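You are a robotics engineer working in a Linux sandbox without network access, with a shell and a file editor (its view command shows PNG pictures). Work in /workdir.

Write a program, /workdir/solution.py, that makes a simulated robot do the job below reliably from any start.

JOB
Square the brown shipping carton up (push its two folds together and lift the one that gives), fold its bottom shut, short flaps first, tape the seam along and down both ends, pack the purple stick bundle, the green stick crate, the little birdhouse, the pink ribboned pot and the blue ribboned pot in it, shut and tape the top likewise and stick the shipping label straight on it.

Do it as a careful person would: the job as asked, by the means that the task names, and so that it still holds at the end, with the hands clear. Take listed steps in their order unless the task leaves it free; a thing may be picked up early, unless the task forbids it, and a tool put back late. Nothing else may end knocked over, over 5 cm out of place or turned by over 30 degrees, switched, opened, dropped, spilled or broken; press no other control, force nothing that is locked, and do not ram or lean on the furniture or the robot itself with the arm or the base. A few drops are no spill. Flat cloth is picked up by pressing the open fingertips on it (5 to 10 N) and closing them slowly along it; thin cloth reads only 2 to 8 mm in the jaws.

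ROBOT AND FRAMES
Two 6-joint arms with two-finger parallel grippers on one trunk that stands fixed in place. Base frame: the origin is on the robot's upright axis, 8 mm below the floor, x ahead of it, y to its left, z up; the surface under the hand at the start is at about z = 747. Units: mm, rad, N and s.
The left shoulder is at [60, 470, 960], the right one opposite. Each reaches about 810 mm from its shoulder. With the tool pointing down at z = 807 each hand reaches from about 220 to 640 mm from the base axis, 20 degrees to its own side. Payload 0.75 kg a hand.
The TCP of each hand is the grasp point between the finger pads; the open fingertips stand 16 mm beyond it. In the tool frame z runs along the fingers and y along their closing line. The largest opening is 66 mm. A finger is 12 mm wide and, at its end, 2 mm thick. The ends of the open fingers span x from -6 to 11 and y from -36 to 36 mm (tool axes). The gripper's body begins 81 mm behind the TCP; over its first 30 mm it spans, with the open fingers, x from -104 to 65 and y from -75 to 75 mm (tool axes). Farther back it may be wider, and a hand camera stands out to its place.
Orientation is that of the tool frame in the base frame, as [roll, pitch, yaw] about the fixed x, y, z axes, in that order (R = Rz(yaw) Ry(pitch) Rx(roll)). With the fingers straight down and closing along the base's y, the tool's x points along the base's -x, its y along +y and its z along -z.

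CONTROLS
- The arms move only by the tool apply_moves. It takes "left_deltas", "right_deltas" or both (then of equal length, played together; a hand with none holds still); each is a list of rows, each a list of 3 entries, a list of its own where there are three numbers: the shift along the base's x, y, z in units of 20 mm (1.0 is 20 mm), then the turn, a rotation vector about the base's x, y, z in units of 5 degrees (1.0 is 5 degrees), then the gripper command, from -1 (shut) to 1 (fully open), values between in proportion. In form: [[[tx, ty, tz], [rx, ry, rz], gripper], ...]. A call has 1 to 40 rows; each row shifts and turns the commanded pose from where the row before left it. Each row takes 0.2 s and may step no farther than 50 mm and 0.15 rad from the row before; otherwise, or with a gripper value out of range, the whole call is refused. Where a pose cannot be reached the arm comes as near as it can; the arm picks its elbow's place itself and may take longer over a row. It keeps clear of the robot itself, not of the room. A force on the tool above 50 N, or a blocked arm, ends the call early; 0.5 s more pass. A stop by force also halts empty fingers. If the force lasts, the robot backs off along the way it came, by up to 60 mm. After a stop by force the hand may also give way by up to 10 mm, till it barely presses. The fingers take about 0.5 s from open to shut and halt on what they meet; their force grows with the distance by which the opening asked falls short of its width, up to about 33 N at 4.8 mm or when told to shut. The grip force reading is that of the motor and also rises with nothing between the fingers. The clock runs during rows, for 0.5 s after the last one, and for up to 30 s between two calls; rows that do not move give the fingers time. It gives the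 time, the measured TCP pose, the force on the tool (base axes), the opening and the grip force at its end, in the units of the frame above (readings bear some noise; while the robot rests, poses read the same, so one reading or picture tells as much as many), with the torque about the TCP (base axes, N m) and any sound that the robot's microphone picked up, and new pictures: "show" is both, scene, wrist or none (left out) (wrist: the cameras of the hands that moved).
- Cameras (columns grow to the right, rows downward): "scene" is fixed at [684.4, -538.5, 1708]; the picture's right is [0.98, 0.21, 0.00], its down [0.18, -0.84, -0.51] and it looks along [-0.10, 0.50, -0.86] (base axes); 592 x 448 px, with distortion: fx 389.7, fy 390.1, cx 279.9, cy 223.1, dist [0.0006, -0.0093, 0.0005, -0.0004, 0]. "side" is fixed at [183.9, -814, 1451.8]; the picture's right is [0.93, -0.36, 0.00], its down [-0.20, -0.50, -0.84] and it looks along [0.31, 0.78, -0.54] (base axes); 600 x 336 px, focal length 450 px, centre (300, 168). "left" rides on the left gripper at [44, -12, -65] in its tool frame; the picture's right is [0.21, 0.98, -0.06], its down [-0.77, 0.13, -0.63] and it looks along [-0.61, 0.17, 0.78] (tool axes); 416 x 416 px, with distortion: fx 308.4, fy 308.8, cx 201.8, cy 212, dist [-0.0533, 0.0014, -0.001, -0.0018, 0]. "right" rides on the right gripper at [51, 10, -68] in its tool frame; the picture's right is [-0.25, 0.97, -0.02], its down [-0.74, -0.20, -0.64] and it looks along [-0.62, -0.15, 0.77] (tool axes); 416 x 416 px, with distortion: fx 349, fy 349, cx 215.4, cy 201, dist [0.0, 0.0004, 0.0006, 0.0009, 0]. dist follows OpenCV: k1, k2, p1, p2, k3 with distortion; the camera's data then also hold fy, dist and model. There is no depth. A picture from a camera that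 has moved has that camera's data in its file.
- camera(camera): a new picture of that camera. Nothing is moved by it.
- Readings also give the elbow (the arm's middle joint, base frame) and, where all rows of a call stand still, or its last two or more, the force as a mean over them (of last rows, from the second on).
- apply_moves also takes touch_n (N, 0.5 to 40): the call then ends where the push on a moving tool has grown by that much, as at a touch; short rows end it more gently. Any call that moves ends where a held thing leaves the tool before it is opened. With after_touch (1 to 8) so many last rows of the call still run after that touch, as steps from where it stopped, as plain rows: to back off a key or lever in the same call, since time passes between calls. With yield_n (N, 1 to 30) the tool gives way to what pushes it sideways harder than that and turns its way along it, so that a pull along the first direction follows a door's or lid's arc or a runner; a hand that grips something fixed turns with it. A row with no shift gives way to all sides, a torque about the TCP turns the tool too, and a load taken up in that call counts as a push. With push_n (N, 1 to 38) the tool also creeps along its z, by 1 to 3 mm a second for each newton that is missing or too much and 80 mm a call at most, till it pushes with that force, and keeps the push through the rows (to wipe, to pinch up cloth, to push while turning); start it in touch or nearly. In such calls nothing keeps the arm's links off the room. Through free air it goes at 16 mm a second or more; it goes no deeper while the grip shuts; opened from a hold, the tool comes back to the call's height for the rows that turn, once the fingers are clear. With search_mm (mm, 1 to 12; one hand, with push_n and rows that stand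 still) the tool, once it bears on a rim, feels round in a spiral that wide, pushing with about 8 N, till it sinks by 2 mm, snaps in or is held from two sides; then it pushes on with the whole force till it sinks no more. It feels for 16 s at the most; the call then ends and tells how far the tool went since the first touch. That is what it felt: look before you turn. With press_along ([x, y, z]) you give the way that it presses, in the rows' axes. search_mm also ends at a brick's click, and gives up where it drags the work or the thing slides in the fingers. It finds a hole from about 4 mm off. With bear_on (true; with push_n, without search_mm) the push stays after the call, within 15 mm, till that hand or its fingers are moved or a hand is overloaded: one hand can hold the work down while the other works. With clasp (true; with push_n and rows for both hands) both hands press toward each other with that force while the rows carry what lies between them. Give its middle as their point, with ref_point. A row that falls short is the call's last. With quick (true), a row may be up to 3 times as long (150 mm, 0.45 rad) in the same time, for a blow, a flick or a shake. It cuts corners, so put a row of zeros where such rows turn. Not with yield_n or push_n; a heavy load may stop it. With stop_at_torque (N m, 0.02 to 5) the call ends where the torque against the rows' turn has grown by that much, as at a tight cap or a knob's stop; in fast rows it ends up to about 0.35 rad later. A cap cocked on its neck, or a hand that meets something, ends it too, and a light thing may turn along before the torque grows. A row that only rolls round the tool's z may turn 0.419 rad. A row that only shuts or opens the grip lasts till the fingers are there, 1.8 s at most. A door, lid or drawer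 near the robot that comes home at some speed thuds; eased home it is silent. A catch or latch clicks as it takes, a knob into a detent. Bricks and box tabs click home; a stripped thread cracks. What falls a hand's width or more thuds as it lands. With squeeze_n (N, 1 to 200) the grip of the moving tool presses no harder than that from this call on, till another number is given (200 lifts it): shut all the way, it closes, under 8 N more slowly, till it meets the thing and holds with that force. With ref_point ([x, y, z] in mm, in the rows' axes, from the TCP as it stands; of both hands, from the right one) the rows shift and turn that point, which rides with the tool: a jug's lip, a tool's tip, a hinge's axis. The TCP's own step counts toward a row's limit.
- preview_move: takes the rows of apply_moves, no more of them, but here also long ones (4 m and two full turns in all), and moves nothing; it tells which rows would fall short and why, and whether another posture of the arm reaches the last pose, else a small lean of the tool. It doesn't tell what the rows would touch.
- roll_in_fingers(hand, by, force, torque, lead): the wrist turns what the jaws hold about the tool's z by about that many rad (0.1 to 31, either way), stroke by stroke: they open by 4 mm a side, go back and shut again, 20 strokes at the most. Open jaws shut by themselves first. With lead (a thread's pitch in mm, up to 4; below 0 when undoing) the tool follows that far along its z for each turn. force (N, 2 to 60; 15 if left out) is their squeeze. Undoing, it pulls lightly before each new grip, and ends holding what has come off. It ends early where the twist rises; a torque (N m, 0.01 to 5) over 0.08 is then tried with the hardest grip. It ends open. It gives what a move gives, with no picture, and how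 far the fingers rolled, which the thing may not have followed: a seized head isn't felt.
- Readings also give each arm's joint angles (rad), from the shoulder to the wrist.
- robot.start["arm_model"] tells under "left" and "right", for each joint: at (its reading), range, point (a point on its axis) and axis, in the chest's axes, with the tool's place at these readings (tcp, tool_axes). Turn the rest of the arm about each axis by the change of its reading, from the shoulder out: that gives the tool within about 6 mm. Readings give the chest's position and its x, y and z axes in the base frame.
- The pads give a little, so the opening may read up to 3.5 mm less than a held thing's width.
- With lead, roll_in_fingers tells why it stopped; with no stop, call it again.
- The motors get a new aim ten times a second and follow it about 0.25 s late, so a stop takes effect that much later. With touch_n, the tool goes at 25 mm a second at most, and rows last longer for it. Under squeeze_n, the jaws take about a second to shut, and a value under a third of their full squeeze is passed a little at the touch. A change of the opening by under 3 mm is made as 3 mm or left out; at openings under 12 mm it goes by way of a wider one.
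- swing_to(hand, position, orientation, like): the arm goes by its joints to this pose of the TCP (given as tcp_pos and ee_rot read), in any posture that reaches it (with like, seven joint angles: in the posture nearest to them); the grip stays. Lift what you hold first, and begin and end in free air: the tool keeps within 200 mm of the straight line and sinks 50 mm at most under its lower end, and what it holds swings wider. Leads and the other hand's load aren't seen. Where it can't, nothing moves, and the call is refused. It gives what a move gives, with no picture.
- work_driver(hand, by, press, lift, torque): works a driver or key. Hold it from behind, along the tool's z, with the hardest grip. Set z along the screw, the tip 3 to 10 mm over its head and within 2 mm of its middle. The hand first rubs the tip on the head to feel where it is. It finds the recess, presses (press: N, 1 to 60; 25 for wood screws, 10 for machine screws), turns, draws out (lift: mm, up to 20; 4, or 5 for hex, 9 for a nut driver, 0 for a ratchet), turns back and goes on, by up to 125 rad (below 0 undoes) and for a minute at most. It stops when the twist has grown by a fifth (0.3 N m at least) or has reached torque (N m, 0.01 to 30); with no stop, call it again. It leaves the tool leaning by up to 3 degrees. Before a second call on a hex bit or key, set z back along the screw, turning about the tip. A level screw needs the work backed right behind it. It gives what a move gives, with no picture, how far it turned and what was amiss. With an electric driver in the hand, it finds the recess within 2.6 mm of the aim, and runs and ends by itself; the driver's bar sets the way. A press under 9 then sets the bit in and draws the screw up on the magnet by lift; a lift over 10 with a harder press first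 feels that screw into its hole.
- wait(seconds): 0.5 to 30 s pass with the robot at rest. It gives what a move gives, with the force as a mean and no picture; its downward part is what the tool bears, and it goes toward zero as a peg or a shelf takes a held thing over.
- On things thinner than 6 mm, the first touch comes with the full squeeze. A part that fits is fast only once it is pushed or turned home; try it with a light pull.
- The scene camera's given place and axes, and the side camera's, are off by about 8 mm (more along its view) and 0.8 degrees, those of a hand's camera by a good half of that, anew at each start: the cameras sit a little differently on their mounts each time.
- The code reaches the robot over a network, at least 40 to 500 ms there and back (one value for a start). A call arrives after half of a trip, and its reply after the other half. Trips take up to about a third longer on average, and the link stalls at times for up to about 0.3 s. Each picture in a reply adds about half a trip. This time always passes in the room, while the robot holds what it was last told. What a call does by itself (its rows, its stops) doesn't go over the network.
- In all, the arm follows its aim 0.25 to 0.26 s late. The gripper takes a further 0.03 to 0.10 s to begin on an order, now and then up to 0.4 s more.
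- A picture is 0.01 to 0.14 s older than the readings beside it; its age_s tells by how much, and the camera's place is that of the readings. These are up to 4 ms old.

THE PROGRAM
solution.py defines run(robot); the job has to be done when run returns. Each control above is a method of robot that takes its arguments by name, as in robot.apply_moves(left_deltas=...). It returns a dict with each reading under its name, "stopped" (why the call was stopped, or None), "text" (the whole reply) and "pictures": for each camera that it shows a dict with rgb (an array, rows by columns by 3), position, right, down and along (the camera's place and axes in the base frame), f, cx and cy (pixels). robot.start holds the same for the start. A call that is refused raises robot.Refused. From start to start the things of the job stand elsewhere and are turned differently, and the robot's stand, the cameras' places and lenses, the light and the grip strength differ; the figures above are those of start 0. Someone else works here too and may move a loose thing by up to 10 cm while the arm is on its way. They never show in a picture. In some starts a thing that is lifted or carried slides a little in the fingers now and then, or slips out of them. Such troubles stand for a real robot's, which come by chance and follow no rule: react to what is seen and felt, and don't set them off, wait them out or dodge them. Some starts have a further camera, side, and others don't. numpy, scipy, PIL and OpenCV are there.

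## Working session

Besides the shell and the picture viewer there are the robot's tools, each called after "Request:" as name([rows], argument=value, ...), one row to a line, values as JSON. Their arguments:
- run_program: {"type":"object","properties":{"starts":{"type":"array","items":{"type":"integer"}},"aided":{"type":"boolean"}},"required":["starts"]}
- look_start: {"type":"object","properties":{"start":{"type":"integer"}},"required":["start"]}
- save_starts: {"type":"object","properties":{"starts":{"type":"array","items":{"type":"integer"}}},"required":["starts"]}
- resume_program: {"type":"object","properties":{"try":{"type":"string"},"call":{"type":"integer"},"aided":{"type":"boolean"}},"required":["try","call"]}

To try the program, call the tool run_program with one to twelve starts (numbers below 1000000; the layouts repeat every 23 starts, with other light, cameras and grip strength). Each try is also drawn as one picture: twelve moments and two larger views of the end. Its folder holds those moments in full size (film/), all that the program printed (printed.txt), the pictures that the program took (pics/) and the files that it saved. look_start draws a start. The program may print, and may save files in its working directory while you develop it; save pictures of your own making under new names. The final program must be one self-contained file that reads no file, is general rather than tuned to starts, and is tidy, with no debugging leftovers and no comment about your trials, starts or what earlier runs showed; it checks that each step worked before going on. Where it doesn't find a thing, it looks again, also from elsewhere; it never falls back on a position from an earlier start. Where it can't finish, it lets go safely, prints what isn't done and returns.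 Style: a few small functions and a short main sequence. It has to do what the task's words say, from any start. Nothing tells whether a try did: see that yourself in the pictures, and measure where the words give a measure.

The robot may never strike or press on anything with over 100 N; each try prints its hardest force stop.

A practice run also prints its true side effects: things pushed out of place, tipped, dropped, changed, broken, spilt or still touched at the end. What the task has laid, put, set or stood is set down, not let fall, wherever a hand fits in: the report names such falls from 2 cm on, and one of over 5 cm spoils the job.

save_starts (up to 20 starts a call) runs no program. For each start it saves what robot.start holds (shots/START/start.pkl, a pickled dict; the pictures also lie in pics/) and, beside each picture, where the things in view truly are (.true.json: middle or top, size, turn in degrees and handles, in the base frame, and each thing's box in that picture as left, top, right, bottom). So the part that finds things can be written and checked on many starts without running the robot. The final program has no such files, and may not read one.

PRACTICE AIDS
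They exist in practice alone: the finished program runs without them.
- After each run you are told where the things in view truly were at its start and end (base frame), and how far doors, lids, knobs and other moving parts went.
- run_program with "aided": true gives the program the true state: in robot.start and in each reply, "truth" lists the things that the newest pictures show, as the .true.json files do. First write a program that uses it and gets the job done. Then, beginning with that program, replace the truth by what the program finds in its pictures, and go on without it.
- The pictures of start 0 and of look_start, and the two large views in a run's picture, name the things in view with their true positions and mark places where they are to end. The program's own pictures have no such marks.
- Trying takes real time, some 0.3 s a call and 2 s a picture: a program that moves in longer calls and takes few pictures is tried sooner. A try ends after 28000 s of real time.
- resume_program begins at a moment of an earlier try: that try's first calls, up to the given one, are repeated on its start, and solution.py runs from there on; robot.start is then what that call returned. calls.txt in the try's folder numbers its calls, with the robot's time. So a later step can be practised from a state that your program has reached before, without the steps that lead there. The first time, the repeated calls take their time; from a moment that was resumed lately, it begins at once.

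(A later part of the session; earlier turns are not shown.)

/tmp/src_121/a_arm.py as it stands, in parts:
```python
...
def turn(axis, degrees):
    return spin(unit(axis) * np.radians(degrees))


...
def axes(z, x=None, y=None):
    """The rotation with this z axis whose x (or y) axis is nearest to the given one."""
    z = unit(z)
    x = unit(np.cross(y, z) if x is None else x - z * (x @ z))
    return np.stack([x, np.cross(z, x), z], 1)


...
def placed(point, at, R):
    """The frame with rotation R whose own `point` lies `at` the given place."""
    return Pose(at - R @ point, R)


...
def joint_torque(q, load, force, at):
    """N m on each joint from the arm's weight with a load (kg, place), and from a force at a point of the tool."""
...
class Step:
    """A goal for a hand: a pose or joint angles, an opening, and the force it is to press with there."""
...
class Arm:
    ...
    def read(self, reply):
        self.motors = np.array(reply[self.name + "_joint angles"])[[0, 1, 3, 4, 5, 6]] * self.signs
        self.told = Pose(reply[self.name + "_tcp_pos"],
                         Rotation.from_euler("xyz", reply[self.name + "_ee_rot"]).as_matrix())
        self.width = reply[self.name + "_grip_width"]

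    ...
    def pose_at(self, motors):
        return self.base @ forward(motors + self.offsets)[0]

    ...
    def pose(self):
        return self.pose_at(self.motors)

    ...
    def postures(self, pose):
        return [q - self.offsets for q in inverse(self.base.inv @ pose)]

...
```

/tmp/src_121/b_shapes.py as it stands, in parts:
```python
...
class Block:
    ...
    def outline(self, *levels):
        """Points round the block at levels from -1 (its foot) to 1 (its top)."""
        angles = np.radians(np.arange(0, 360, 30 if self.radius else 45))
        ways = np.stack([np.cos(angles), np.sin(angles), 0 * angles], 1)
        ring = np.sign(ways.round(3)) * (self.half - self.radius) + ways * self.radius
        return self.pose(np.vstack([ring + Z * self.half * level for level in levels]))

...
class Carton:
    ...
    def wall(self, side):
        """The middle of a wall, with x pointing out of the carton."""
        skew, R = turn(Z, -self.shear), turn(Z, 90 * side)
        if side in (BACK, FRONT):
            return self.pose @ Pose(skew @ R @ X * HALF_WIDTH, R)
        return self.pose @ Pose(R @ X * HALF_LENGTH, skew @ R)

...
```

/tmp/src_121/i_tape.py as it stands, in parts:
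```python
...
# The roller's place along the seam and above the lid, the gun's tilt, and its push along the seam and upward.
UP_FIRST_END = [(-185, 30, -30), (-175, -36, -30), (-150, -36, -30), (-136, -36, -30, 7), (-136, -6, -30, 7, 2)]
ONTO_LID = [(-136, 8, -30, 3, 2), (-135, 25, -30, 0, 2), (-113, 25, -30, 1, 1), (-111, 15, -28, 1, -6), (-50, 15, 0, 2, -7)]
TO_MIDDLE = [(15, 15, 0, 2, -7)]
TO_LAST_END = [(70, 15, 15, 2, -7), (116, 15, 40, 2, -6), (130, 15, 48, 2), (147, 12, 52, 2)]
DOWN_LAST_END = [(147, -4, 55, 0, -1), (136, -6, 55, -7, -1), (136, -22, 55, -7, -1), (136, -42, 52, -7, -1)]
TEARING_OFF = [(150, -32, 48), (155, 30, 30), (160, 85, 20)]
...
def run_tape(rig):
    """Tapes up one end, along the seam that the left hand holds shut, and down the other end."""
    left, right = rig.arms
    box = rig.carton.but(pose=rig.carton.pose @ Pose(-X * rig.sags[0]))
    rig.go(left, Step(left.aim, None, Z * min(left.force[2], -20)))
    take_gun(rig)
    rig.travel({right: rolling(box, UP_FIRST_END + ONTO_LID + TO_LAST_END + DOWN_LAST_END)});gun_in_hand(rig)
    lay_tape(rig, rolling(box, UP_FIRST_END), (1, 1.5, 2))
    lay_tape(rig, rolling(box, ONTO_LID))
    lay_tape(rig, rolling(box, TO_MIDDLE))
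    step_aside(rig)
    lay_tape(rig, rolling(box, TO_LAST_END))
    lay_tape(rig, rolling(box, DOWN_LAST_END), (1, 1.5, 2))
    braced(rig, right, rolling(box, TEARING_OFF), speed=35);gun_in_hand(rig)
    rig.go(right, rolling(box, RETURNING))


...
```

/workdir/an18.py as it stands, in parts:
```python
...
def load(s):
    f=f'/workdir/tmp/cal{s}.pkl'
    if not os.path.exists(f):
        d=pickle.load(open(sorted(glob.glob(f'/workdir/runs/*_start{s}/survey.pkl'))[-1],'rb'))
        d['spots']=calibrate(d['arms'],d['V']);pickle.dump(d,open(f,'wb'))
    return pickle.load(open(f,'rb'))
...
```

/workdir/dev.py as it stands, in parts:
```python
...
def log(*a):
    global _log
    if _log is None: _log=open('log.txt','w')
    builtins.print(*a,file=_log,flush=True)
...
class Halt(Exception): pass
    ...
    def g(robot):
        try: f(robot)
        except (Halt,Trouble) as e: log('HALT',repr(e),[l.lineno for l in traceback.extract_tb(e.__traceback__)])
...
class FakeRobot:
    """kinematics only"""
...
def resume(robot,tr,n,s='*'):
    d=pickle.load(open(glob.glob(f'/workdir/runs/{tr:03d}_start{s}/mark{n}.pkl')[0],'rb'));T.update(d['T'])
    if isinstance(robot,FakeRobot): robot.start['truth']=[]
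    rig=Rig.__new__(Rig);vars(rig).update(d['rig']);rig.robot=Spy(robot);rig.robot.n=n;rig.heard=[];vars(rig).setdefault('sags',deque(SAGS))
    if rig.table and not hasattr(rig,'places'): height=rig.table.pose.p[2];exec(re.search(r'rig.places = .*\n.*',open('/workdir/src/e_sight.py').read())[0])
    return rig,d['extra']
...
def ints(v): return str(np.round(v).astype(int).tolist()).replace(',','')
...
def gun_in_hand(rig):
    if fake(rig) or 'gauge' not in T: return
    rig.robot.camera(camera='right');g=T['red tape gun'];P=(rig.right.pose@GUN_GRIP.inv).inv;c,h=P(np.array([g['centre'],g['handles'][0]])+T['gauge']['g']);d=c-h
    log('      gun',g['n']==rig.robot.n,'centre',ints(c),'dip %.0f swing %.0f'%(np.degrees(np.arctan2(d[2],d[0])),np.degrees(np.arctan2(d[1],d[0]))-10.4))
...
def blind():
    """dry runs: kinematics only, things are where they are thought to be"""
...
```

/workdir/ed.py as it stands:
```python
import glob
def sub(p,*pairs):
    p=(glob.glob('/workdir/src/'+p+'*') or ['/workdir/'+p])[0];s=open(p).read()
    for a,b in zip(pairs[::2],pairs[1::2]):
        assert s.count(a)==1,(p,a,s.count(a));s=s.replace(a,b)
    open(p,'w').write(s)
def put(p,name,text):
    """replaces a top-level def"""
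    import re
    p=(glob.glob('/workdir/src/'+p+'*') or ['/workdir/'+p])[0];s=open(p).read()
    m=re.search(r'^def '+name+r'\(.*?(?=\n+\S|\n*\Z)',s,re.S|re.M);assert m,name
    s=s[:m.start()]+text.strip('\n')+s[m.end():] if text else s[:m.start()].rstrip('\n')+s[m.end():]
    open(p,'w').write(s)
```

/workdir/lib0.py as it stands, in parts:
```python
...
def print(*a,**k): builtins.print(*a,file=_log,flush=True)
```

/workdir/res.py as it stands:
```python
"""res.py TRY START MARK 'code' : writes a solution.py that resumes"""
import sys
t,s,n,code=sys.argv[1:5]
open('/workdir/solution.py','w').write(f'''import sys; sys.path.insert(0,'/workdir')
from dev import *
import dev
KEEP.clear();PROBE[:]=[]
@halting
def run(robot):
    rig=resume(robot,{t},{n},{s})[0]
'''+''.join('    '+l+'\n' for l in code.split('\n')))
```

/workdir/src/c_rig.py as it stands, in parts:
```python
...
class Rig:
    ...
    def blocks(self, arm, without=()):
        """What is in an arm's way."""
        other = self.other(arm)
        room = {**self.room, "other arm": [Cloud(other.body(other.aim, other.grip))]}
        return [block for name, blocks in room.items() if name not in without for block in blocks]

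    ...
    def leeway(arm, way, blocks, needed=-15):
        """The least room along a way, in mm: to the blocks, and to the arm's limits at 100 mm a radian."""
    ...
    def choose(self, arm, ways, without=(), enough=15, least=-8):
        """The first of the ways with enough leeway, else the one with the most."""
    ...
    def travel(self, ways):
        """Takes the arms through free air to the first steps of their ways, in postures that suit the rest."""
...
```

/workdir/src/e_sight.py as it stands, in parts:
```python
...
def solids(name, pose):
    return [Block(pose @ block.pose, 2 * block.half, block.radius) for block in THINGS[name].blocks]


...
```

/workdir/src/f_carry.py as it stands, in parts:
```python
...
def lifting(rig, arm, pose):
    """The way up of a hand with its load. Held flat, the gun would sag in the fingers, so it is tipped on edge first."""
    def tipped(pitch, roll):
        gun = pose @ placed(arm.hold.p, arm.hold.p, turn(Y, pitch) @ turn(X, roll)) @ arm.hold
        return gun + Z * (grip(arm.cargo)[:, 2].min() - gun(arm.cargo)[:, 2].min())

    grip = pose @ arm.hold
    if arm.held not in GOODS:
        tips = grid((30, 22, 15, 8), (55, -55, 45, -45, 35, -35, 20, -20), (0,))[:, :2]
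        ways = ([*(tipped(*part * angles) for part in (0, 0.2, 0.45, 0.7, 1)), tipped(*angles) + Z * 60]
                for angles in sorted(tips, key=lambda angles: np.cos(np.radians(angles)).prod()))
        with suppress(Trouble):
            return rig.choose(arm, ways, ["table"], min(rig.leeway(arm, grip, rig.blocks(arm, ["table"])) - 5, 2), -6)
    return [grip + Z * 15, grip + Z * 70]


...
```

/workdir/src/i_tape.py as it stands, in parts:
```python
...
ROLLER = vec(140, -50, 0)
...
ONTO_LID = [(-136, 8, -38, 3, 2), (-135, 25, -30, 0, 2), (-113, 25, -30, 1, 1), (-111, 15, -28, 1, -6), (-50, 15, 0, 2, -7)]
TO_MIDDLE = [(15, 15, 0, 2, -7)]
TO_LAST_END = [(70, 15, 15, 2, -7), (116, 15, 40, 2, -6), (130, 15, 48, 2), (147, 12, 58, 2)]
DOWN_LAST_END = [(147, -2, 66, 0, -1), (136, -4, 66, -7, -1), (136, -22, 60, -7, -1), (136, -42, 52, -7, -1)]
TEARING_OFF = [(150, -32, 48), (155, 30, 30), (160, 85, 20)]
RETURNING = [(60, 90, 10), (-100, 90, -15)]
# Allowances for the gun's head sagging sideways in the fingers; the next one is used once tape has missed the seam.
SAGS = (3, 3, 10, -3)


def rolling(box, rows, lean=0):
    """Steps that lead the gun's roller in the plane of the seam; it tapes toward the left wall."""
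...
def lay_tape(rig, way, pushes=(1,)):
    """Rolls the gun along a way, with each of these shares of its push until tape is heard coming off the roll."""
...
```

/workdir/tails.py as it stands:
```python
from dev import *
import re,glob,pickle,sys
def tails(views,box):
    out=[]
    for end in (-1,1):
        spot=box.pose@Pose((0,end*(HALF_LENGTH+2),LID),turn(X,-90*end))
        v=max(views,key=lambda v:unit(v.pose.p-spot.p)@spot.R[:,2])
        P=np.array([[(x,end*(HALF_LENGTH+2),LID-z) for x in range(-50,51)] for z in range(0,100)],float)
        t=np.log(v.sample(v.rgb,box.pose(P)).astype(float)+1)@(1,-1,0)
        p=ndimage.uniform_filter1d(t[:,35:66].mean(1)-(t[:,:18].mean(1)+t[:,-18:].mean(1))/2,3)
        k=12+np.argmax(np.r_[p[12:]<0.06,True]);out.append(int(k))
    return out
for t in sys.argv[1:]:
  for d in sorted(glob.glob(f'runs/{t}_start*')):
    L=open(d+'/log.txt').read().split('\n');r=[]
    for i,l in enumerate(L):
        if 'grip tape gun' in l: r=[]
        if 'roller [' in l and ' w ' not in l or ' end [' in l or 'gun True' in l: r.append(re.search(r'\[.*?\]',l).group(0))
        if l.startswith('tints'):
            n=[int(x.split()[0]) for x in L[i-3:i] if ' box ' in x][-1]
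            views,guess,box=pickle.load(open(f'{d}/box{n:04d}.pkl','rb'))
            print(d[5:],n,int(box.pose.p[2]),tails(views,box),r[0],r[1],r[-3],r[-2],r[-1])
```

```bash
cd /workdir && cat runs/127*/log.txt | sed 's/ -39.0 .*//' | cut -c1-120
```

```text
347 saw tape gun [396 -411 778] 25 0.91 err [-3 3]
   lag [ 0.1 -0.6  0.5]
350 grip tape gun right 21.7
   unsettled 359 right [0 2 -2] [2 3 1 -2 1] [-1 -1 0 0 -2] [1 1 -4 2 -1] [2 2 0 -2 1]
      gun True centre [4 0 -2] dip -5 swing 1
     w 362 roller [-3 -184 27] gun [4 1 -2] dip -5 sw 1 box [-91 -2 0]
     w 364 roller [-3 -174 -38] gun [3 -1 -3] dip -5 sw 0 box [-91 -2 0]
     w 366 roller [-4 -150 -39] gun [3 -1 -2] dip -5 sw 1 box [-91 -2 0]
  ~ 367 heard: rip
     w 368 roller [-3 -131 -35] gun [3 4 -2] dip -5 sw 7 box [-91 -2 0]
  ~ 369 heard: rip
     w 370 roller [-2 -128 -5] gun [2 5 -2] dip -5 sw 9 box [-91 -2 0]
   roller [-2 -128 -5]
     w 372 roller [-2 -126 11] gun [2 3 -2] dip -5 sw 8 box [-91 -2 0]
     w 374 roller [-4 -134 25] gun [5 1 -2] dip -5 sw 2 box [-91 -2 0]
     w 376 roller [-3 -109 25] gun [6 1 -1] dip -5 sw 2 box [-91 -2 0]
  ~ 377 heard: snap, rip
     w 378 roller [-4 -109 17] gun [7 -1 -1] dip -5 sw -1 box [-91 -2 0]
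  ~ 379 heard: rip, rip, rip
     w 380 roller [-5 -43 17] gun [6 -2 0] dip -5 sw -3 box [-91 -2 0]
   roller [-5 -43 17]
  ~ 381 heard: rip, rip
     w 382 roller [-7 22 16] gun [5 -2 1] dip -5 sw -3 box [-91 -2 0]
   roller [-7 22 16]
  ~ 388 heard: rip, rip
     w 389 roller [-3 73 17] gun [3 1 2] dip -4 sw 0 box [-91 -2 0]
  ~ 390 heard: rip, rip
     w 391 roller [-6 124 6] gun [2 4 3] dip -5 sw 6 box [-91 -2 0]
     w 393 roller [-6 139 7] gun [5 0 5] dip -3 sw -1 box [-91 -2 0]
     w 395 roller [-6 156 4] gun [4 1 4] dip -3 sw -1 box [-91 -2 0]
   roller [-6 156 4]
     w 397 roller [-4 150 -10] gun [6 2 5] dip -3 sw -1 box [-91 -2 0]
  ~ 398 heard: rip
     w 399 roller [-4 127 -11] gun [8 -3 5] dip -2 sw -8 box [-91 -2 0]
  ~ 400 heard: rip
     w 401 roller [-4 125 -30] gun [8 -4 5] dip -2 sw -8 box [-91 -2 0]
     w 403 roller [-4 125 -48] gun [9 -4 5] dip -2 sw -8 box [-91 -2 0]
   roller [-4 125 -48]
     w 405 roller [-5 151 -37] gun [8 -5 4] dip -2 sw -9 box [-91 -2 0]
     w 407 roller [-4 158 26] gun [7 -4 4] dip -2 sw -8 box [-91 -2 0]
  ~ 408 heard: snap
     w 409 roller [-5 160 81] gun [7 -5 4] dip -2 sw -8 box [-91 -2 0]
      gun True centre [7 -5 4] dip -2 swing -8
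```

```bash
cd /workdir && cp /tmp/src_121/i_tape.py src/i_tape.py && python3 - <<'E'
from ed import *
sub('i_','''UP_FIRST_END = [(-185, 30, -30), (-175, -36, -30), (-150, -36, -30), (-136, -36, -30, 7), (-136, -6, -30, 7, 2)]
''','''AT_FIRST_END = [(-185, 30, -30), (-175, -36, -30), (-150, -36, -30), (-136, -36, -30, 5)]
UP_FIRST_END = [(-136, -32, -30, 5, 1), (-136, -6, -30, 7.5, 2)]
''',
'(130, 15, 48, 2), (147, 12, 52, 2)]','(130, 15, 48, 2), (147, 12, 58, 2)]',
'DOWN_LAST_END = [(147, -4, 55, 0, -1), (136, -6, 55, -7, -1), (136, -22, 55, -7, -1), (136, -42, 52, -7, -1)]',
'''AT_LAST_END = [(147, 0, 66, 0, -1), (136, -2, 66, -5, -1)]
DOWN_LAST_END = [(136, -6, 66, -5, -1), (136, -42, 52, -9, -1)]''',
'''rolling(box, UP_FIRST_END + ONTO_LID + TO_LAST_END + DOWN_LAST_END)''','''rolling(box, AT_FIRST_END + ONTO_LID + TO_LAST_END + DOWN_LAST_END)''',
'''    lay_tape(rig, rolling(box, UP_FIRST_END), (1, 1.5, 2))
''','''    lay_tape(rig, rolling(box, AT_FIRST_END), HARDER)
    lay_tape(rig, rolling(box, UP_FIRST_END), HARDER)
''','''    lay_tape(rig, rolling(box, DOWN_LAST_END), (1, 1.5, 2))
''','''    lay_tape(rig, rolling(box, AT_LAST_END), HARDER)
    lay_tape(rig, rolling(box, DOWN_LAST_END), HARDER)
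''','''SAGS = (3, 3, 10, -3)
''','''SAGS = (3, 3, 10, -3)
HARDER = (1, 1.5, 2.1)
''')
E
python3 res.py 124 70 343 "tape_watch()
tape_seam(rig,turning_space(rig, rig.carton.pose))"
```

```text
(no output)
```

Request:
resume_program(try="124_start70", call=343, aided=true)

```text
start 70: the program ran to its end; ended at 1394 s after 363 calls; force stops 0; side effects: pc carton back bottom is still touched; picture: runs/128_start70/film.png
truly, at the start (base frame, mm): brown shipping carton middle [472.0, 12.0, 752.0], turned -94.0 degrees; purple stick bundle middle [374.0, 332.0, 762.0], turned -7.0 degrees; brown shipping carton inside top [427.0, 15.0, 838.0], turned -94.0 degrees; green stick crate middle [583.0, 216.0, 766.0], turned -88.0 degrees; little birdhouse middle [483.0, 340.0, 781.0], turned -154.0 degrees; pink ribboned pot middle [639.0, 305.0, 780.0], turned -94.0 degrees; blue ribboned pot middle [352.0, 230.0, 780.0], turned 84.0 degrees; shipping label middle [643.0, -416.0, 825.0], turned -94.0 degrees; brown shipping carton back bottom flap middle [367.0, -151.0, 761.0], turned to 0.0 degrees (shut 90.0, open 0.0); brown shipping carton front bottom flap middle [378.0, 18.0, 752.0], turned to 0.0 degrees (shut 90.0, open 0.0); brown shipping carton left bottom flap middle [385.0, 53.0, 759.0], turned to 0.0 degrees (shut 90.0, open 0.0); brown shipping carton back wall middle [460.0, -157.0, 761.0], turned to 178.0 degrees (shut 90.0, open 0.0); brown shipping carton left wall middle [474.0, 47.0, 759.0], turned to 2.0 degrees (shut 90.0, open 0.0); brown shipping carton back top flap middle [554.0, -164.0, 761.0], turned to 0.0 degrees (shut 90.0, open 0.0); brown shipping carton front top flap middle [566.0, 6.0, 752.0], turned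 to 0.0 degrees (shut 90.0, open 0.0); brown shipping carton left top flap middle [564.0, 41.0, 759.0], turned to 0.0 degrees (shut 90.0, open 0.0)
truly, at the end (base frame, mm): purple stick bundle middle [374.0, 332.0, 762.0], turned -7.0 degrees; brown shipping carton inside top [426.0, -45.0, 931.0], turned -37.0 degrees; green stick crate middle [583.0, 216.0, 766.0], turned -88.0 degrees; little birdhouse middle [483.0, 340.0, 781.0], turned -154.0 degrees; pink ribboned pot middle [639.0, 305.0, 780.0], turned -94.0 degrees; blue ribboned pot middle [352.0, 230.0, 780.0], turned 84.0 degrees; shipping label middle [643.0, -416.0, 825.0], turned -94.0 degrees; brown shipping carton back bottom flap middle [453.0, -11.0, 937.0], turned to 90.0 degrees (shut 90.0, open 0.0); brown shipping carton left bottom flap middle [364.0, 2.0, 933.0], turned to 89.7 degrees (shut 90.0, open 0.0); brown shipping carton back wall middle [479.0, 23.0, 886.0], turned to 90.4 degrees (shut 90.0, open 0.0); brown shipping carton left wall middle [330.0, 29.0, 886.0], turned to 89.6 degrees (shut 90.0, open 0.0); brown shipping carton front bottom flap middle [399.0, -80.0, 938.0], turned to 89.3 degrees (shut 90.0, open 0.0); brown shipping carton back top flap middle [480.0, 23.0, 793.0], turned to -0.5 degrees (shut 90.0, open 0.0); brown shipping carton left top flap middle [330.0, 29.0, 796.0], turned to 0.0 degrees (shut 90.0, open 0.0); brown shipping carton front top flap middle [373.0, -114.0, 793.0], turned to 0.6 degrees (shut 90.0, open 0.0); red tape gun middle [443.0, -385.0, 779.0], turned 29.0 degrees
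truly, parts that move: brown shipping carton back bottom flap turns from 90 (shut) to 0 (open) degrees: 0 at the start, 0 to 90.3 on the way, 90 at the end; brown shipping carton front bottom flap turns from 90 (shut) to 0 (open) degrees: 0 at the start, 0 to 90.3 on the way, 89.3 at the end; brown shipping carton left bottom flap turns from 90 (shut) to 0 (open) degrees: 0 at the start, 0 to 90 on the way, 89.7 at the end; brown shipping carton back wall turns from 90 (shut) to 0 (open) degrees: 178 at the start, 90 to 178 on the way, 90.4 at the end; brown shipping carton left wall turns from 90 (shut) to 0 (open) degrees: 2 at the start, 2 to 90 on the way, 89.6 at the end; brown shipping carton back top flap turns from 90 (shut) to 0 (open) degrees: 0 at the start, -1.6 to 0 on the way, -0.5 at the end; brown shipping carton front top flap turns from 90 (shut) to 0 (open) degrees: 0 at the start, 0 to 0.6 on the way, 0.6 at the end; brown shipping carton left top flap turns from 90 (shut) to 0 (open) degrees: 0 at the start, 0 to 0 on the way, 0 at the end
```

```bash
cd /workdir && cat runs/128*/log.txt | grep -v "^   roller" | sed 's/ box \[-9.*//' | cut -c1-120; python3 tails.py 128
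```

```text
348 saw tape gun [395 -411 778] 25 0.90 err [-4 3]
   lag [ 1.1  0.8 -0.1]
353 grip tape gun right 21.7
      gun True centre [0 0 0] dip -1 swing 0
     w 363 roller [-3 -185 31] gun [1 1 0] dip -1 sw 1
     w 365 roller [-4 -174 -40] gun [0 1 0] dip -2 sw 1
     w 367 roller [-4 -149 -38] gun [0 1 0] dip -2 sw 1
     w 369 roller [-4 -132 -38] gun [-1 2 0] dip -1 sw 3
     w 371 roller [-3 -186 28] gun [0 1 0] dip -1 sw 1
     w 373 roller [-4 -174 -41] gun [1 1 -1] dip -1 sw 1
     w 375 roller [-4 -149 -40] gun [1 0 1] dip -1 sw 1
  ~ 376 heard: rip
     w 377 roller [-3 -126 -39] gun [0 2 0] dip -1 sw 6
     w 379 roller [-3 -125 -35] gun [-1 3 0] dip -1 sw 7
     w 381 roller [-1 -123 -4] gun [0 5 0] dip -2 sw 7
  ~ 382 heard: rip
     w 383 roller [-1 -123 -31] gun [-1 4 0] dip -2 sw 8
  ~ 384 heard: rip
     w 385 roller [1 -113 0] gun [-1 7 -1] dip -4 sw 12
     w 387 roller [-1 -122 12] gun [1 5 0] dip -4 sw 8
     w 389 roller [-1 -130 27] gun [4 1 -1] dip -4 sw 1
     w 391 roller [-2 -109 24] gun [5 0 -1] dip -4 sw 1
  ~ 392 heard: rip
     w 393 roller [-3 -108 15] gun [5 -1 0] dip -3 sw -1
  ~ 394 heard: rip, rip, rip
     w 395 roller [-5 -41 15] gun [4 -2 1] dip -3 sw -3
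  ~ 396 heard: rip, rip
     w 397 roller [-7 22 15] gun [5 -2 2] dip -3 sw -3
  ~ 404 heard: rip, rip
     w 405 roller [-3 75 16] gun [2 1 4] dip -1 sw 1
  ~ 406 heard: rip, rip
     w 407 roller [-4 123 6] gun [0 4 5] dip -1 sw 5
     w 409 roller [-6 140 8] gun [3 1 5] dip -1 sw -1
     w 411 roller [-5 157 4] gun [4 1 5] dip -1 sw -1
     w 413 roller [-4 150 -8] gun [4 1 6] dip -0 sw -1
     w 415 roller [-4 132 -11] gun [5 0 6] dip -1 sw -3
     w 417 roller [-6 150 -10] gun [5 0 5] dip -1 sw -3
     w 419 roller [-5 126 -10] gun [7 -3 6] dip -1 sw -6
     w 421 roller [-6 151 -11] gun [6 -3 6] dip -0 sw -7
  ~ 422 heard: rip
     w 423 roller [-4 120 -13] gun [9 -5 5] dip -0 sw -11
     w 425 roller [-3 120 -10] gun [8 -6 6] dip -0 sw -11
     w 427 roller [-3 113 -45] gun [7 -5 6] dip -0 sw -11
     w 429 roller [-4 120 -15] gun [7 -6 6] dip -1 sw -11
  ~ 430 heard: snap
     w 431 roller [-2 110 -39] gun [9 -8 5] dip -0 sw -13
     w 433 roller [-3 115 -15] gun [10 -8 6] dip -0 sw -14
     w 435 roller [-2 106 -34] gun [10 -9 4] dip -0 sw -17
TROUBLE no tape comes off the roll ['run_tape91', 'lay_tape60', 'expect_tape49', 'expect23']
== mark 436 trouble
     w 438 roller [-35 138 21] gun [9 -9 5] dip -0 sw -16
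450 saw tape gun [405 -405 778] 27 0.91 err [-3 3]
460 box [414 -38 885] moved [-1 -3] 0 shear 0 [88 90 86 90] 0.99 2
     true bbf=90 lbf=90 fbf=90 rbf=90 btf=-2 ftf=3 bw=90 walls off [1 3 0] [2 3 0] [1 3 0]
464 saw tape gun [405 -406 778] 27 0.92 err [-3 3]
   lag [-0.7  0.3  1.2]
467 grip tape gun right 21.7
      gun True centre [1 0 0] dip -2 swing 0
     w 477 roller [-4 -186 28] gun [1 1 0] dip -2 sw 0
     w 479 roller [-4 -174 -40] gun [0 0 0] dip -1 sw 0
     w 481 roller [-3 -149 -39] gun [-1 0 0] dip -2 sw 1
     w 483 roller [-3 -133 -37] gun [0 2 1] dip -2 sw 3
     w 485 roller [-5 -187 30] gun [1 0 0] dip -2 sw 1
     w 487 roller [-5 -175 -41] gun [8 0 0] dip -2 sw 0
     w 489 roller [-4 -150 -39] gun [8 1 1] dip -2 sw 1
     w 491 roller [-3 -126 -39] gun [6 4 0] dip -2 sw 8
     w 493 roller [-3 -187 29] gun [9 2 0] dip -2 sw 2
     w 495 roller [-4 -175 -42] gun [10 1 0] dip -2 sw 2
     w 497 roller [-5 -150 -42] gun [9 2 0] dip -2 sw 2
     w 499 roller [-2 -119 -39] gun [8 7 1] dip -2 sw 11
TROUBLE no tape comes off the roll ['run_tape84', 'lay_tape60', 'expect_tape49', 'expect23']
== mark 500 trouble
     w 502 roller [-34 -137 29] gun [14 2 1] dip -1 sw 1
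514 saw tape gun [423 -396 778] 28 0.00 err [-3 2]
518 saw+ tape gun [423 -395 778] 28 0.94 err [-3 2]
530 box [417 -41 885] moved [3 -2] 0 shear 0 [88 90 86 90] 0.99 2
     true bbf=90 lbf=90 fbf=90 rbf=90 ftf=3 bw=90 walls off [0 3 0] [1 2 0] [1 3 0]
534 saw tape gun [422 -395 778] 28 0.92 err [-3 2]
   lag [0.9 0.5 0.6]
537 grip tape gun right 21.7
      gun True centre [1 0 0] dip -1 swing 0
     w 547 roller [-10 -187 29] gun [1 0 0] dip -1 sw 0 box [-89 -2 0] -38.0 90 False left [69 51 18] F [-1 3 20] [16 -1
     w 549 roller [-10 -175 -40] gun [1 0 0] dip -1 sw 0 box [-89 -2 0] -38.0 90 False left [69 51 18] F [-1 2 20] [1 -1
     w 551 roller [-10 -150 -39] gun [0 1 0] dip -1 sw 1 box [-89 -2 0] -38.0 90 False left [69 51 18] F [1 1 20] [13 -1
     w 553 roller [-10 -132 -38] gun [-1 1 1] dip -1 sw 2 box [-89 -2 0] -38.0 90 False left [69 51 18] F [2 -12 26] [12
     w 555 roller [-11 -186 33] gun [1 1 0] dip -1 sw 2 box [-89 -2 0] -38.0 90 False left [69 51 18] F [-1 6 17] [-8 7 
     w 557 roller [-11 -174 -41] gun [1 0 -1] dip -2 sw 2 box [-89 -2 0] -38.0 90 False left [69 51 18] F [-1 6 18] [2 -
     w 559 roller [-11 -149 -40] gun [2 2 0] dip -2 sw 1 box [-89 -2 0] -38.0 90 False left [69 51 18] F [0 7 18] [13 -1
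  ~ 560 heard: rip
     w 561 roller [-10 -126 -38] gun [0 3 0] dip -2 sw 6 box [-89 -2 0] -38.0 90 False left [69 51 17] F [-1 26 15] [13 
     w 563 roller [-11 -125 -36] gun [1 3 0] dip -2 sw 6 box [-89 -2 0] -38.0 90 False left [69 51 17] F [2 -12 26] [2 -
     w 565 roller [-7 -124 -4] gun [0 3 0] dip -2 sw 7 box [-89 -2 0] -38.0 90 False left [69 51 17] F [1 8 22] [0 -4 -1
  ~ 566 heard: rip
     w 567 roller [-7 -122 -30] gun [0 4 0] dip -1 sw 8 box [-89 -2 0] -38.0 90 False left [69 51 17] F [1 9 22] [1 -5 2
  ~ 568 heard: rip
     w 569 roller [-8 -114 0] gun [-1 6 0] dip -2 sw 11 box [-89 -2 0] -38.0 90 False left [69 50 18] F [1 0 24] [-1 -5 
     w 571 roller [-8 -123 12] gun [1 4 -1] dip -3 sw 8 box [-89 -2 0] -38.0 90 False left [69 50 17] F [2 -17 25] [1 -1
     w 573 roller [-9 -130 27] gun [4 1 -1] dip -2 sw 1 box [-89 -2 0] -38.0 90 False left [70 50 18] F [-1 -10 21] [1 0
     w 575 roller [-9 -109 24] gun [5 1 -1] dip -2 sw 1 box [-89 -2 0] -38.0 90 False left [70 50 18] F [-1 -3 19] [14 -
  ~ 576 heard: rip
     w 577 roller [-11 -108 15] gun [5 -1 0] dip -2 sw -1 box [-89 -2 0] -38.0 90 False left [70 50 18] F [-1 -1 18] [13
  ~ 578 heard: rip, rip, rip
     w 579 roller [-12 -41 15] gun [5 -2 2] dip -1 sw -4 box [-89 -2 0] -38.0 90 False left [70 50 18] F [-2 13 15] [11 
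  ~ 580 heard: rip, rip
     w 581 roller [-14 23 15] gun [5 -3 2] dip -1 sw -5 box [-89 -2 0] -38.0 90 False left [70 50 17] F [-2 14 15] [13 -
  ~ 589 heard: rip, rip
     w 590 roller [-9 74 16] gun [2 0 4] dip -0 sw 1 box [-89 -2 0] -38.0 90 False left [71 45 17] F [1 -15 22] [-7 -4 7
  ~ 591 heard: rip, rip
     w 592 roller [-11 122 5] gun [0 4 5] dip -1 sw 6 box [-89 -2 0] -38.0 90 False left [71 45 17] F [1 -14 22] [-9 -7 
     w 594 roller [-11 139 7] gun [4 1 5] dip -0 sw -1 box [-89 -2 0] -38.0 90 False left [71 45 17] F [1 -14 21] [-11 -
     w 596 roller [-10 154 5] gun [3 1 6] dip -0 sw -1 box [-89 -2 0] -38.0 90 False left [71 45 17] F [1 -14 22] [-11 -
     w 598 roller [-10 149 -9] gun [4 1 5] dip -0 sw -1 box [-89 -2 0] -38.0 90 False left [71 45 18] F [1 -5 20] [-10 -
     w 600 roller [-10 131 -10] gun [5 -1 5] dip -1 sw -3 box [-89 -2 0] -38.0 90 False left [71 45 18] F [2 -21 23] [12
     w 602 roller [-11 150 -8] gun [5 -1 6] dip -0 sw -4 box [-89 -2 0] -38.0 90 False left [71 46 18] F [1 -5 18] [-12 
  ~ 603 heard: rip
     w 604 roller [-10 127 -11] gun [7 -3 5] dip -0 sw -7 box [-89 -2 0] -38.0 90 False left [71 47 18] F [0 3 14] [12 1
     w 606 roller [-10 127 -12] gun [7 -3 5] dip -1 sw -8 box [-89 -2 0] -38.0 90 False left [71 47 18] F [1 -4 17] [3 4
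     w 608 roller [-10 118 -47] gun [7 -5 5] dip -0 sw -9 box [-89 -2 0] -38.0 90 False left [71 47 17] F [1 -10 18] [13
     w 610 roller [-9 122 -15] gun [8 -5 5] dip -0 sw -11 box [-89 -2 0] -38.0 90 False left [70 48 18] F [-2 12 12] [-1
     w 612 roller [-8 110 -39] gun [9 -8 5] dip -0 sw -13 box [-89 -2 0] -38.0 90 False left [71 50 18] F [0 8 13] [13 1
  ~ 613 heard: snap
     w 614 roller [-9 114 -15] gun [9 -9 5] dip -1 sw -14 box [-89 -2 0] -38.0 90 False left [71 50 18] F [0 11 15] [-12
     w 616 roller [-7 105 -34] gun [9 -9 5] dip -0 sw -16 box [-89 -2 0] -38.0 90 False left [70 51 18] F [1 -5 16] [9 2
TROUBLE no tape comes off the roll ['run_tape91', 'lay_tape60', 'expect_tape49', 'expect23']
== mark 617 trouble
     w 619 roller [-42 138 20] gun [10 -10 5] dip -1 sw -16 box [-89 -2 0] -38.0 90 False left [68 49 18] F [0 11 18] [9
629 saw tape gun [430 -388 778] 28 0.93 err [-3 2]
640 box [418 -43 885] moved [1 -2] 0 shear 0 [88 90 86 90] 0.99 2
     true bbf=90 lbf=90 fbf=90 rbf=90 ftf=3 bw=90 walls off [0 4 0] [1 3 0] [2 5 0]
647 saw tape gun [430 -389 778] 28 0.91 err [-3 2]
   lag [-0.8  1.2  0.9]
   unsettled 653 right [3 2 1] [1 -1 -1 -1 -2] [1 -1 1 5 2] [1 2 2 -1 3] [1 0 -3 5 -2]
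654 grip tape gun right 21.7
      gun True centre [-3 0 -14] dip -25 swing 1
     w 665 roller [3 -185 32] gun [-3 0 -14] dip -25 sw 1
     w 667 roller [3 -174 -37] gun [-3 1 -15] dip -25 sw 1
     w 669 roller [2 -150 -37] gun [-3 1 -14] dip -25 sw 1
     w 671 roller [3 -132 -36] gun [-3 1 -14] dip -24 sw 3
     w 673 roller [2 -186 32] gun [-4 1 -14] dip -24 sw 2
     w 675 roller [2 -174 -40] gun [-3 2 -13] dip -23 sw 2
     w 677 roller [2 -149 -40] gun [-4 1 -13] dip -24 sw 3
     w 679 roller [3 -126 -36] gun [-4 2 -13] dip -24 sw 6
     w 681 roller [2 -188 31] gun [-1 0 -13] dip -19 sw 1
     w 683 roller [3 -174 -41] gun [-1 0 -12] dip -20 sw 1
     w 685 roller [2 -149 -40] gun [-2 1 -11] dip -20 sw 1
     w 687 roller [4 -118 -36] gun [-2 5 -11] dip -20 sw 11
TROUBLE no tape comes off the roll ['run_tape84', 'lay_tape60', 'expect_tape49', 'expect23']
== mark 688 trouble
     w 690 roller [-28 -137 28] gun [2 0 -8] dip -14 sw 1
703 saw tape gun [435 -385 778] 28 0.91 err [-3 3]
HALT Trouble('no tape comes off the roll') [16, 9, 99, 58, 84, 60, 49, 23]
```

```bash
cd /workdir && cat > an45.py <<'E'
from dev import *
import dev
blind();dev.log=lambda *a:None
rig=resume(FakeRobot(1),124,343,70)[0];arm=rig.right;b=rig.carton;c=GUN_GRIP.inv(ROLLER)
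for dz in (0,-84):
 for row in [(-136,-36,-30,1),(-136,-36,-46,1),(-136,-36,-62,1),(136,-6,55,-1),(136,-6,66,-1),(136,-6,72,-1),(136,-36,85,-1)]:
    s=rolling(b.but(pose=b.pose+Z*dz),[row])[0];q=arm.postures(s.to)[1]
    dq=joint_torque(q,NO_LOAD,s.force,c)[1]/JOINT_STIFFNESS
    fr=sum(abs((arm.pose_at(q+e*JOINT_FRICTION)(c)-s.to(c))@b.pose.R[:,1]) for e in np.eye(6))
    print(row,ints(np.degrees(q)),np.round((arm.pose_at(q+dq)(c)-s.to(c))@b.pose.R,2).tolist(),'%.1f'%fr)
rig=resume(FakeRobot(1),128,688,70)[0];arm=rig.right;g=rig.things['tape gun']
w=lifting(rig,arm,g);print(len(w),w[-1].R[2],g.p,g.yaw)
E
python3 an45.py; sed -n '654,666p' runs/128_start70/calls.txt | tr '\n' ';'
```

```text
(-136, -36, -30, 1) [17 26 98 -54 -49 72] [0.34, 3.27, 0.67] 6.1
(-136, -36, -46, 1) [14 33 94 -56 -53 88] [0.24, 2.88, 0.54] 6.1
(-136, -36, -62, 1) [12 40 91 -56 -56 101] [0.15, 2.59, 0.2] 5.9
(136, -6, 55, -1) [89 25 95 52 -47 -97] [0.35, -3.26, 0.7] 5.8
(136, -6, 66, -1) [91 30 92 52 -50 -107] [0.28, -2.99, 0.61] 5.8
(136, -6, 72, -1) [92 32 91 52 -52 -112] [0.24, -2.85, 0.52] 5.8
(136, -36, 85, -1) [93 42 89 49 -57 -119] [0.15, -2.66, 0.18] 5.9
(-136, -36, -30, 1) [17 36 100 -48 -57 61] [0.22, 3.29, 0.48] 7.0
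(-136, -36, -46, 1) [14 44 94 -50 -60 78] [0.14, 2.92, 0.37] 7.0
(-136, -36, -62, 1) [12 52 88 -51 -62 93] [0.08, 2.64, 0.06] 6.8
(136, -6, 55, -1) [89 35 97 44 -55 -85] [0.24, -3.28, 0.48] 6.7
(136, -6, 66, -1) [91 40 94 45 -57 -96] [0.18, -3.03, 0.41] 6.7
(136, -6, 72, -1) [92 42 92 46 -58 -101] [0.15, -2.91, 0.34] 6.7
(136, -36, 85, -1) [93 53 86 45 -62 -111] [0.07, -2.73, 0.03] 6.8
2 [ 0.  0. -1.] [ 429.9 -388.5  778.3] 28.004830131314908
654 1310.0 s apply_moves;655 1311.7 s apply_moves;656 1318.9 s apply_moves;657 1320.2 s swing_to;658 1325.3 s apply_moves;659 1326.2 s apply_moves;660 1327.2 s apply_moves;661 1328.1 s apply_moves;662 1329.0 s apply_moves;663 1329.2 s camera;664 1330.2 s apply_moves;665 1330.4 s camera;666 1333.3 s apply_moves;
```

```bash
cd /workdir && cp /tmp/src_121/i_tape.py src/i_tape.py && python3 - <<'E'
from ed import *
s=open('src/i_tape.py').read()
a,b=s.index('UP_FIRST_END = '),s.index('RETURNING = ')
s=s[:a]+'''UP_FIRST_END = [(-185, 30, -45), (-175, -38, -62), (-150, -38, -62), (-136, -38, -62, 7), (-136, -2, -62, 8, 2)]
ONTO_LID = [(-136, 8, -55, 5, 2), (-135, 25, -40, 0, 2), (-113, 25, -25, 1, 1), (-111, 15, -22, 1, -6), (-50, 15, 0, 2, -7)]
TO_MIDDLE = [(15, 15, 0, 2, -7)]
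TO_LAST_END = [(70, 15, 15, 2, -7), (116, 15, 40, 2, -6), (130, 15, 48, 2), (147, 14, 58, 2)]
DOWN_LAST_END = [(147, -2, 82, 0, -1), (136, -4, 82, -7.5, -1), (136, -38, 82, -10, -1)]
TEARING_OFF = [(150, -26, 58), (155, 30, 30), (160, 85, 20)]
'''+s[b:]
open('src/i_tape.py','w').write(s)
put('i_','rolling','''def rolling(box, rows, most=90, bank=0):
    """Steps that lead the gun's roller in the plane of the seam; it tapes toward the left wall."""
    def step(along, height, tilt, forward=0, upward=0):
        R = turn(Y, bank) @ turn(X, -np.clip(tilt, -most, most)) @ axes(-X, x=-Z)
        gun = box.pose @ placed(ROLLER, vec(0, along, LID + height), R)
        return Step(gun @ GUN_GRIP, None, box.pose.R @ vec(0, forward, upward))

    return [step(*row) for row in rows]


def along_wall(rig, box, rows):
    """The way along an end wall with the gun as level as there is room for; so it presses without prying the jaws open."""
    ways = (rolling(box, rows, most, bank) for most, bank in product(range(82, 29, -4), (0, 12, 24)))
    return rig.choose(rig.right, ways, ("carton", "other arm", *rig.packed))
''')
sub('i_','''    rig.travel({right: rolling(box, UP_FIRST_END + ONTO_LID + TO_LAST_END + DOWN_LAST_END)});gun_in_hand(rig)
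    lay_tape(rig, rolling(box, UP_FIRST_END), (1, 1.5, 2))''','''    up, down = along_wall(rig, box, UP_FIRST_END), along_wall(rig, box, DOWN_LAST_END)
    rig.travel({right: [up, rolling(box, ONTO_LID + TO_LAST_END), down]});gun_in_hand(rig)
    lay_tape(rig, up, (1, 1.5))''','lay_tape(rig, rolling(box, DOWN_LAST_END), (1, 1.5, 2))','lay_tape(rig, down, (1, 1.5))')
sub('f_','''        with suppress(Trouble):
            return rig.choose(arm, ways, ["table"], min(rig.leeway(arm, grip, rig.blocks(arm, ["table"])) - 5, 2), -6)''','''        enough = min(rig.leeway(arm, grip, rig.blocks(arm, ["table"])) - 5, 2)
        with suppress(Trouble):
            return rig.choose(arm, ways, ["table"], enough, enough - 8)''')
E
python3 an45.py | tail -1
cat > an44.py <<'E'
from dev import *
import dev,re
blind();dev.log=lambda *a:None
old=dev.rolling;A={}
def roll(*a): w=old(*a);A[id(w)]=(a[2:],w);return w
dev.rolling=roll
for d in sorted(glob.glob('runs/1[12][15]_start*')):
    t=open(d+'/log.txt').read();L=t.split('\n');o=[]
    for i,l in enumerate(L):
        if l.startswith('tints'):
            n=[int(x.split()[0]) for x in L[i-3:i] if ' box ' in x][-1]
            b=pickle.load(open(f'{d}/box{n:04d}.pkl','rb'))[2]
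            m=[int(x.split()[2]) for x in L[:i] if x.startswith('== mark')][-1]
            rig=resume(FakeRobot(1),int(d[5:8]),m,d[-2:])[0];arm=rig.right;rig.room.pop('tape gun',0);arm.grip=0;arm.width=21
            arm.cargo = np.vstack([block.outline(-1, 1) for block in solids('tape gun', GUN_GRIP.inv)])
            B=rig.blocks(arm,("carton", "other arm",*rig.packed))
            u,w=[along_wall(rig,b,R) for R in (UP_FIRST_END,DOWN_LAST_END)]
            o+=[int(b.pose.p[2]),*A[id(u)][0],'/',*A[id(w)][0],'L%d |'%rig.leeway(arm,[u,old(b,ONTO_LID+TO_LAST_END),w,old(b,TEARING_OFF)],B)]
    if o: print(d[-2:],*o)
E
python3 an44.py; python3 res.py 124 70 343 "tape_watch()
dev.along_wall=lambda rig,box,rows:rolling(box,rows,*((70,24) if rows is DOWN_LAST_END else (62,24)))
dev.MOST[0]=0
tape_seam(rig,turning_space(rig, rig.carton.pose))"
```

```text
6 [-0.5  0.7 -0.5] [ 429.9 -388.5  778.3] 28.004830131314908
58 874 82 0 / 82 0 L19 | 790 54 12 / 70 24 L16 |
59 883 82 0 / 82 0 L26 | 799 34 0 / 74 24 L15 |
60 870 82 0 / 82 0 L27 | 786 54 24 / 66 24 L17 |
62 875 82 0 / 82 0 L28 | 791 58 0 / 70 24 L17 |
64 871 82 0 / 82 0 L28 | 787 42 0 / 66 24 L15 |
65 878 82 0 / 82 0 L23 | 794 34 12 / 70 24 L15 |Traceback (most recent call last):
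  File "/workdir/an44.py", line 17, in <module>
    u,w=[along_wall(rig,b,R) for R in (UP_FIRST_END,DOWN_LAST_END)]
         ~~~~~~~~~~^^^^^^^^^
  File "/workdir/src/i_tape.py", line 31, in along_wall
    return rig.choose(rig.right, ways, ("carton", "other arm", *rig.packed))
           ~~~~~~~~~~^^^^^^^^^^^^^^^^^^^^^^^^^^^^^^^^^^^^^^^^^^^^^^^^^^^^^^^
  File "/workdir/src/c_rig.py", line 125, in choose
    raise Trouble(f"the {arm.name} arm has no room for its work")
dev.Trouble: the right arm has no room for its work
```

Request:
resume_program(try="124_start70", call=343, aided=true)

```text
start 70: the program ran to its end; ended at 830 s after 40 calls; force stops 0; side effects: pc carton back bottom is still touched; pc carton front bottom is still touched; pc gun is still touched; picture: runs/129_start70/film.png
truly, at the start (base frame, mm): brown shipping carton middle [472.0, 12.0, 752.0], turned -94.0 degrees; purple stick bundle middle [374.0, 332.0, 762.0], turned -7.0 degrees; brown shipping carton inside top [427.0, 15.0, 838.0], turned -94.0 degrees; green stick crate middle [583.0, 216.0, 766.0], turned -88.0 degrees; little birdhouse middle [483.0, 340.0, 781.0], turned -154.0 degrees; pink ribboned pot middle [639.0, 305.0, 780.0], turned -94.0 degrees; blue ribboned pot middle [352.0, 230.0, 780.0], turned 84.0 degrees; shipping label middle [643.0, -416.0, 825.0], turned -94.0 degrees; brown shipping carton back bottom flap middle [367.0, -151.0, 761.0], turned to 0.0 degrees (shut 90.0, open 0.0); brown shipping carton front bottom flap middle [378.0, 18.0, 752.0], turned to 0.0 degrees (shut 90.0, open 0.0); brown shipping carton left bottom flap middle [385.0, 53.0, 759.0], turned to 0.0 degrees (shut 90.0, open 0.0); brown shipping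 carton back wall middle [460.0, -157.0, 761.0], turned to 178.0 degrees (shut 90.0, open 0.0); brown shipping carton left wall middle [474.0, 47.0, 759.0], turned to 2.0 degrees (shut 90.0, open 0.0); brown shipping carton back top flap middle [554.0, -164.0, 761.0], turned to 0.0 degrees (shut 90.0, open 0.0); brown shipping carton front top flap middle [566.0, 6.0, 752.0], turned to 0.0 degrees (shut 90.0, open 0.0); brown shipping carton left top flap middle [564.0, 41.0, 759.0], turned to 0.0 degrees (shut 90.0, open 0.0)
truly, at the end (base frame, mm): purple stick bundle middle [374.0, 332.0, 762.0], turned -7.0 degrees; brown shipping carton inside top [420.0, -37.0, 931.0], turned -39.0 degrees; green stick crate middle [583.0, 216.0, 766.0], turned -88.0 degrees; little birdhouse middle [483.0, 340.0, 781.0], turned -154.0 degrees; pink ribboned pot middle [639.0, 305.0, 780.0], turned -94.0 degrees; blue ribboned pot middle [352.0, 230.0, 780.0], turned 84.0 degrees; shipping label middle [643.0, -416.0, 825.0], turned -94.0 degrees; brown shipping carton left bottom flap middle [359.0, 13.0, 933.0], turned to 90.0 degrees (shut 90.0, open 0.0); red tape gun middle [493.0, -97.0, 1091.0], turned 66.0 degrees; brown shipping carton left wall middle [325.0, 41.0, 886.0], turned to 89.9 degrees (shut 90.0, open 0.0); brown shipping carton back bottom flap middle [447.0, -3.0, 937.0], turned to 90.3 degrees (shut 90.0, open 0.0); brown shipping carton front bottom flap middle [392.0, -70.0, 937.0], turned to 90.3 degrees (shut 90.0, open 0.0); brown shipping carton back wall middle [475.0, 31.0, 886.0], turned to 90.1 degrees (shut 90.0, open 0.0); brown shipping carton left top flap middle [325.0, 41.0, 796.0], turned to 0.0 degrees (shut 90.0, open 0.0); brown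 shipping carton back top flap middle [475.0, 31.0, 793.0], turned to -0.6 degrees (shut 90.0, open 0.0)
truly, parts that move: brown shipping carton back bottom flap turns from 90 (shut) to 0 (open) degrees: 0 at the start, 0 to 90.3 on the way, 90.3 at the end; brown shipping carton front bottom flap turns from 90 (shut) to 0 (open) degrees: 0 at the start, 0 to 90.3 on the way, 90.3 at the end; brown shipping carton left bottom flap turns from 90 (shut) to 0 (open) degrees: 0 at the start, 0 to 90 on the way, 90 at the end; brown shipping carton back wall turns from 90 (shut) to 0 (open) degrees: 178 at the start, 90 to 178 on the way, 90.1 at the end; brown shipping carton left wall turns from 90 (shut) to 0 (open) degrees: 2 at the start, 2 to 90 on the way, 89.9 at the end; brown shipping carton back top flap turns from 90 (shut) to 0 (open) degrees: 0 at the start, -1.2 to 0 on the way, -0.6 at the end; brown shipping carton front top flap turns from 90 (shut) to 0 (open) degrees: 0 at the start, 0 to 0 on the way, 0 at the end; brown shipping carton left top flap turns from 90 (shut) to 0 (open) degrees: 0 at the start, 0 to 0 on the way, 0 at the end
```

```bash
cd /workdir && cat runs/129*/log.txt | grep -v "^   roller" | sed 's/ box \[-[89].*//' | cut -c1-120; python3 tails.py 129
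```

```text
348 saw tape gun [395 -411 778] 25 0.91 err [-4 3]
   lag [0.5 0.7 0.2]
352 grip tape gun right 21.7
   unsettled 361 right [0 0 3] [0 5 1 -4 0] [-1 1 -5 -4 -5] [2 -2 3 3 4] [0 -2 -1 -1 -1]
      gun True centre [1 1 0] dip -1 swing 1
     w 364 roller [-3 -185 31] gun [0 0 0] dip -1 sw 1
     w 366 roller [-4 -178 -41] gun [2 1 0] dip -1 sw 1
     w 368 roller [-4 -151 -42] gun [1 -1 0] dip -1 sw 1
     w 370 roller [-4 -138 -39] gun [0 1 0] dip -2 sw 2
  ~ 371 heard: rip
     w 372 roller [-4 -129 -2] gun [-3 4 -2] dip -7 sw 11
     w 374 roller [-2 -126 14] gun [-2 5 -2] dip -7 sw 11
     w 376 roller [-2 -134 25] gun [2 3 -2] dip -6 sw 5
     w 378 roller [-1 -109 24] gun [2 2 -2] dip -7 sw 2
     w 380 roller [-3 -108 15] gun [1 -1 -2] dip -7 sw -0
     w 382 roller [-5 -44 16] gun [2 0 -1] dip -8 sw -0
TROUBLE no tape comes off the roll ['run_tape90', 'lay_tape64', 'expect_tape53', 'expect23']
== mark 383 trouble
HALT Halt() [16, 11, 102, 60, 137]
```

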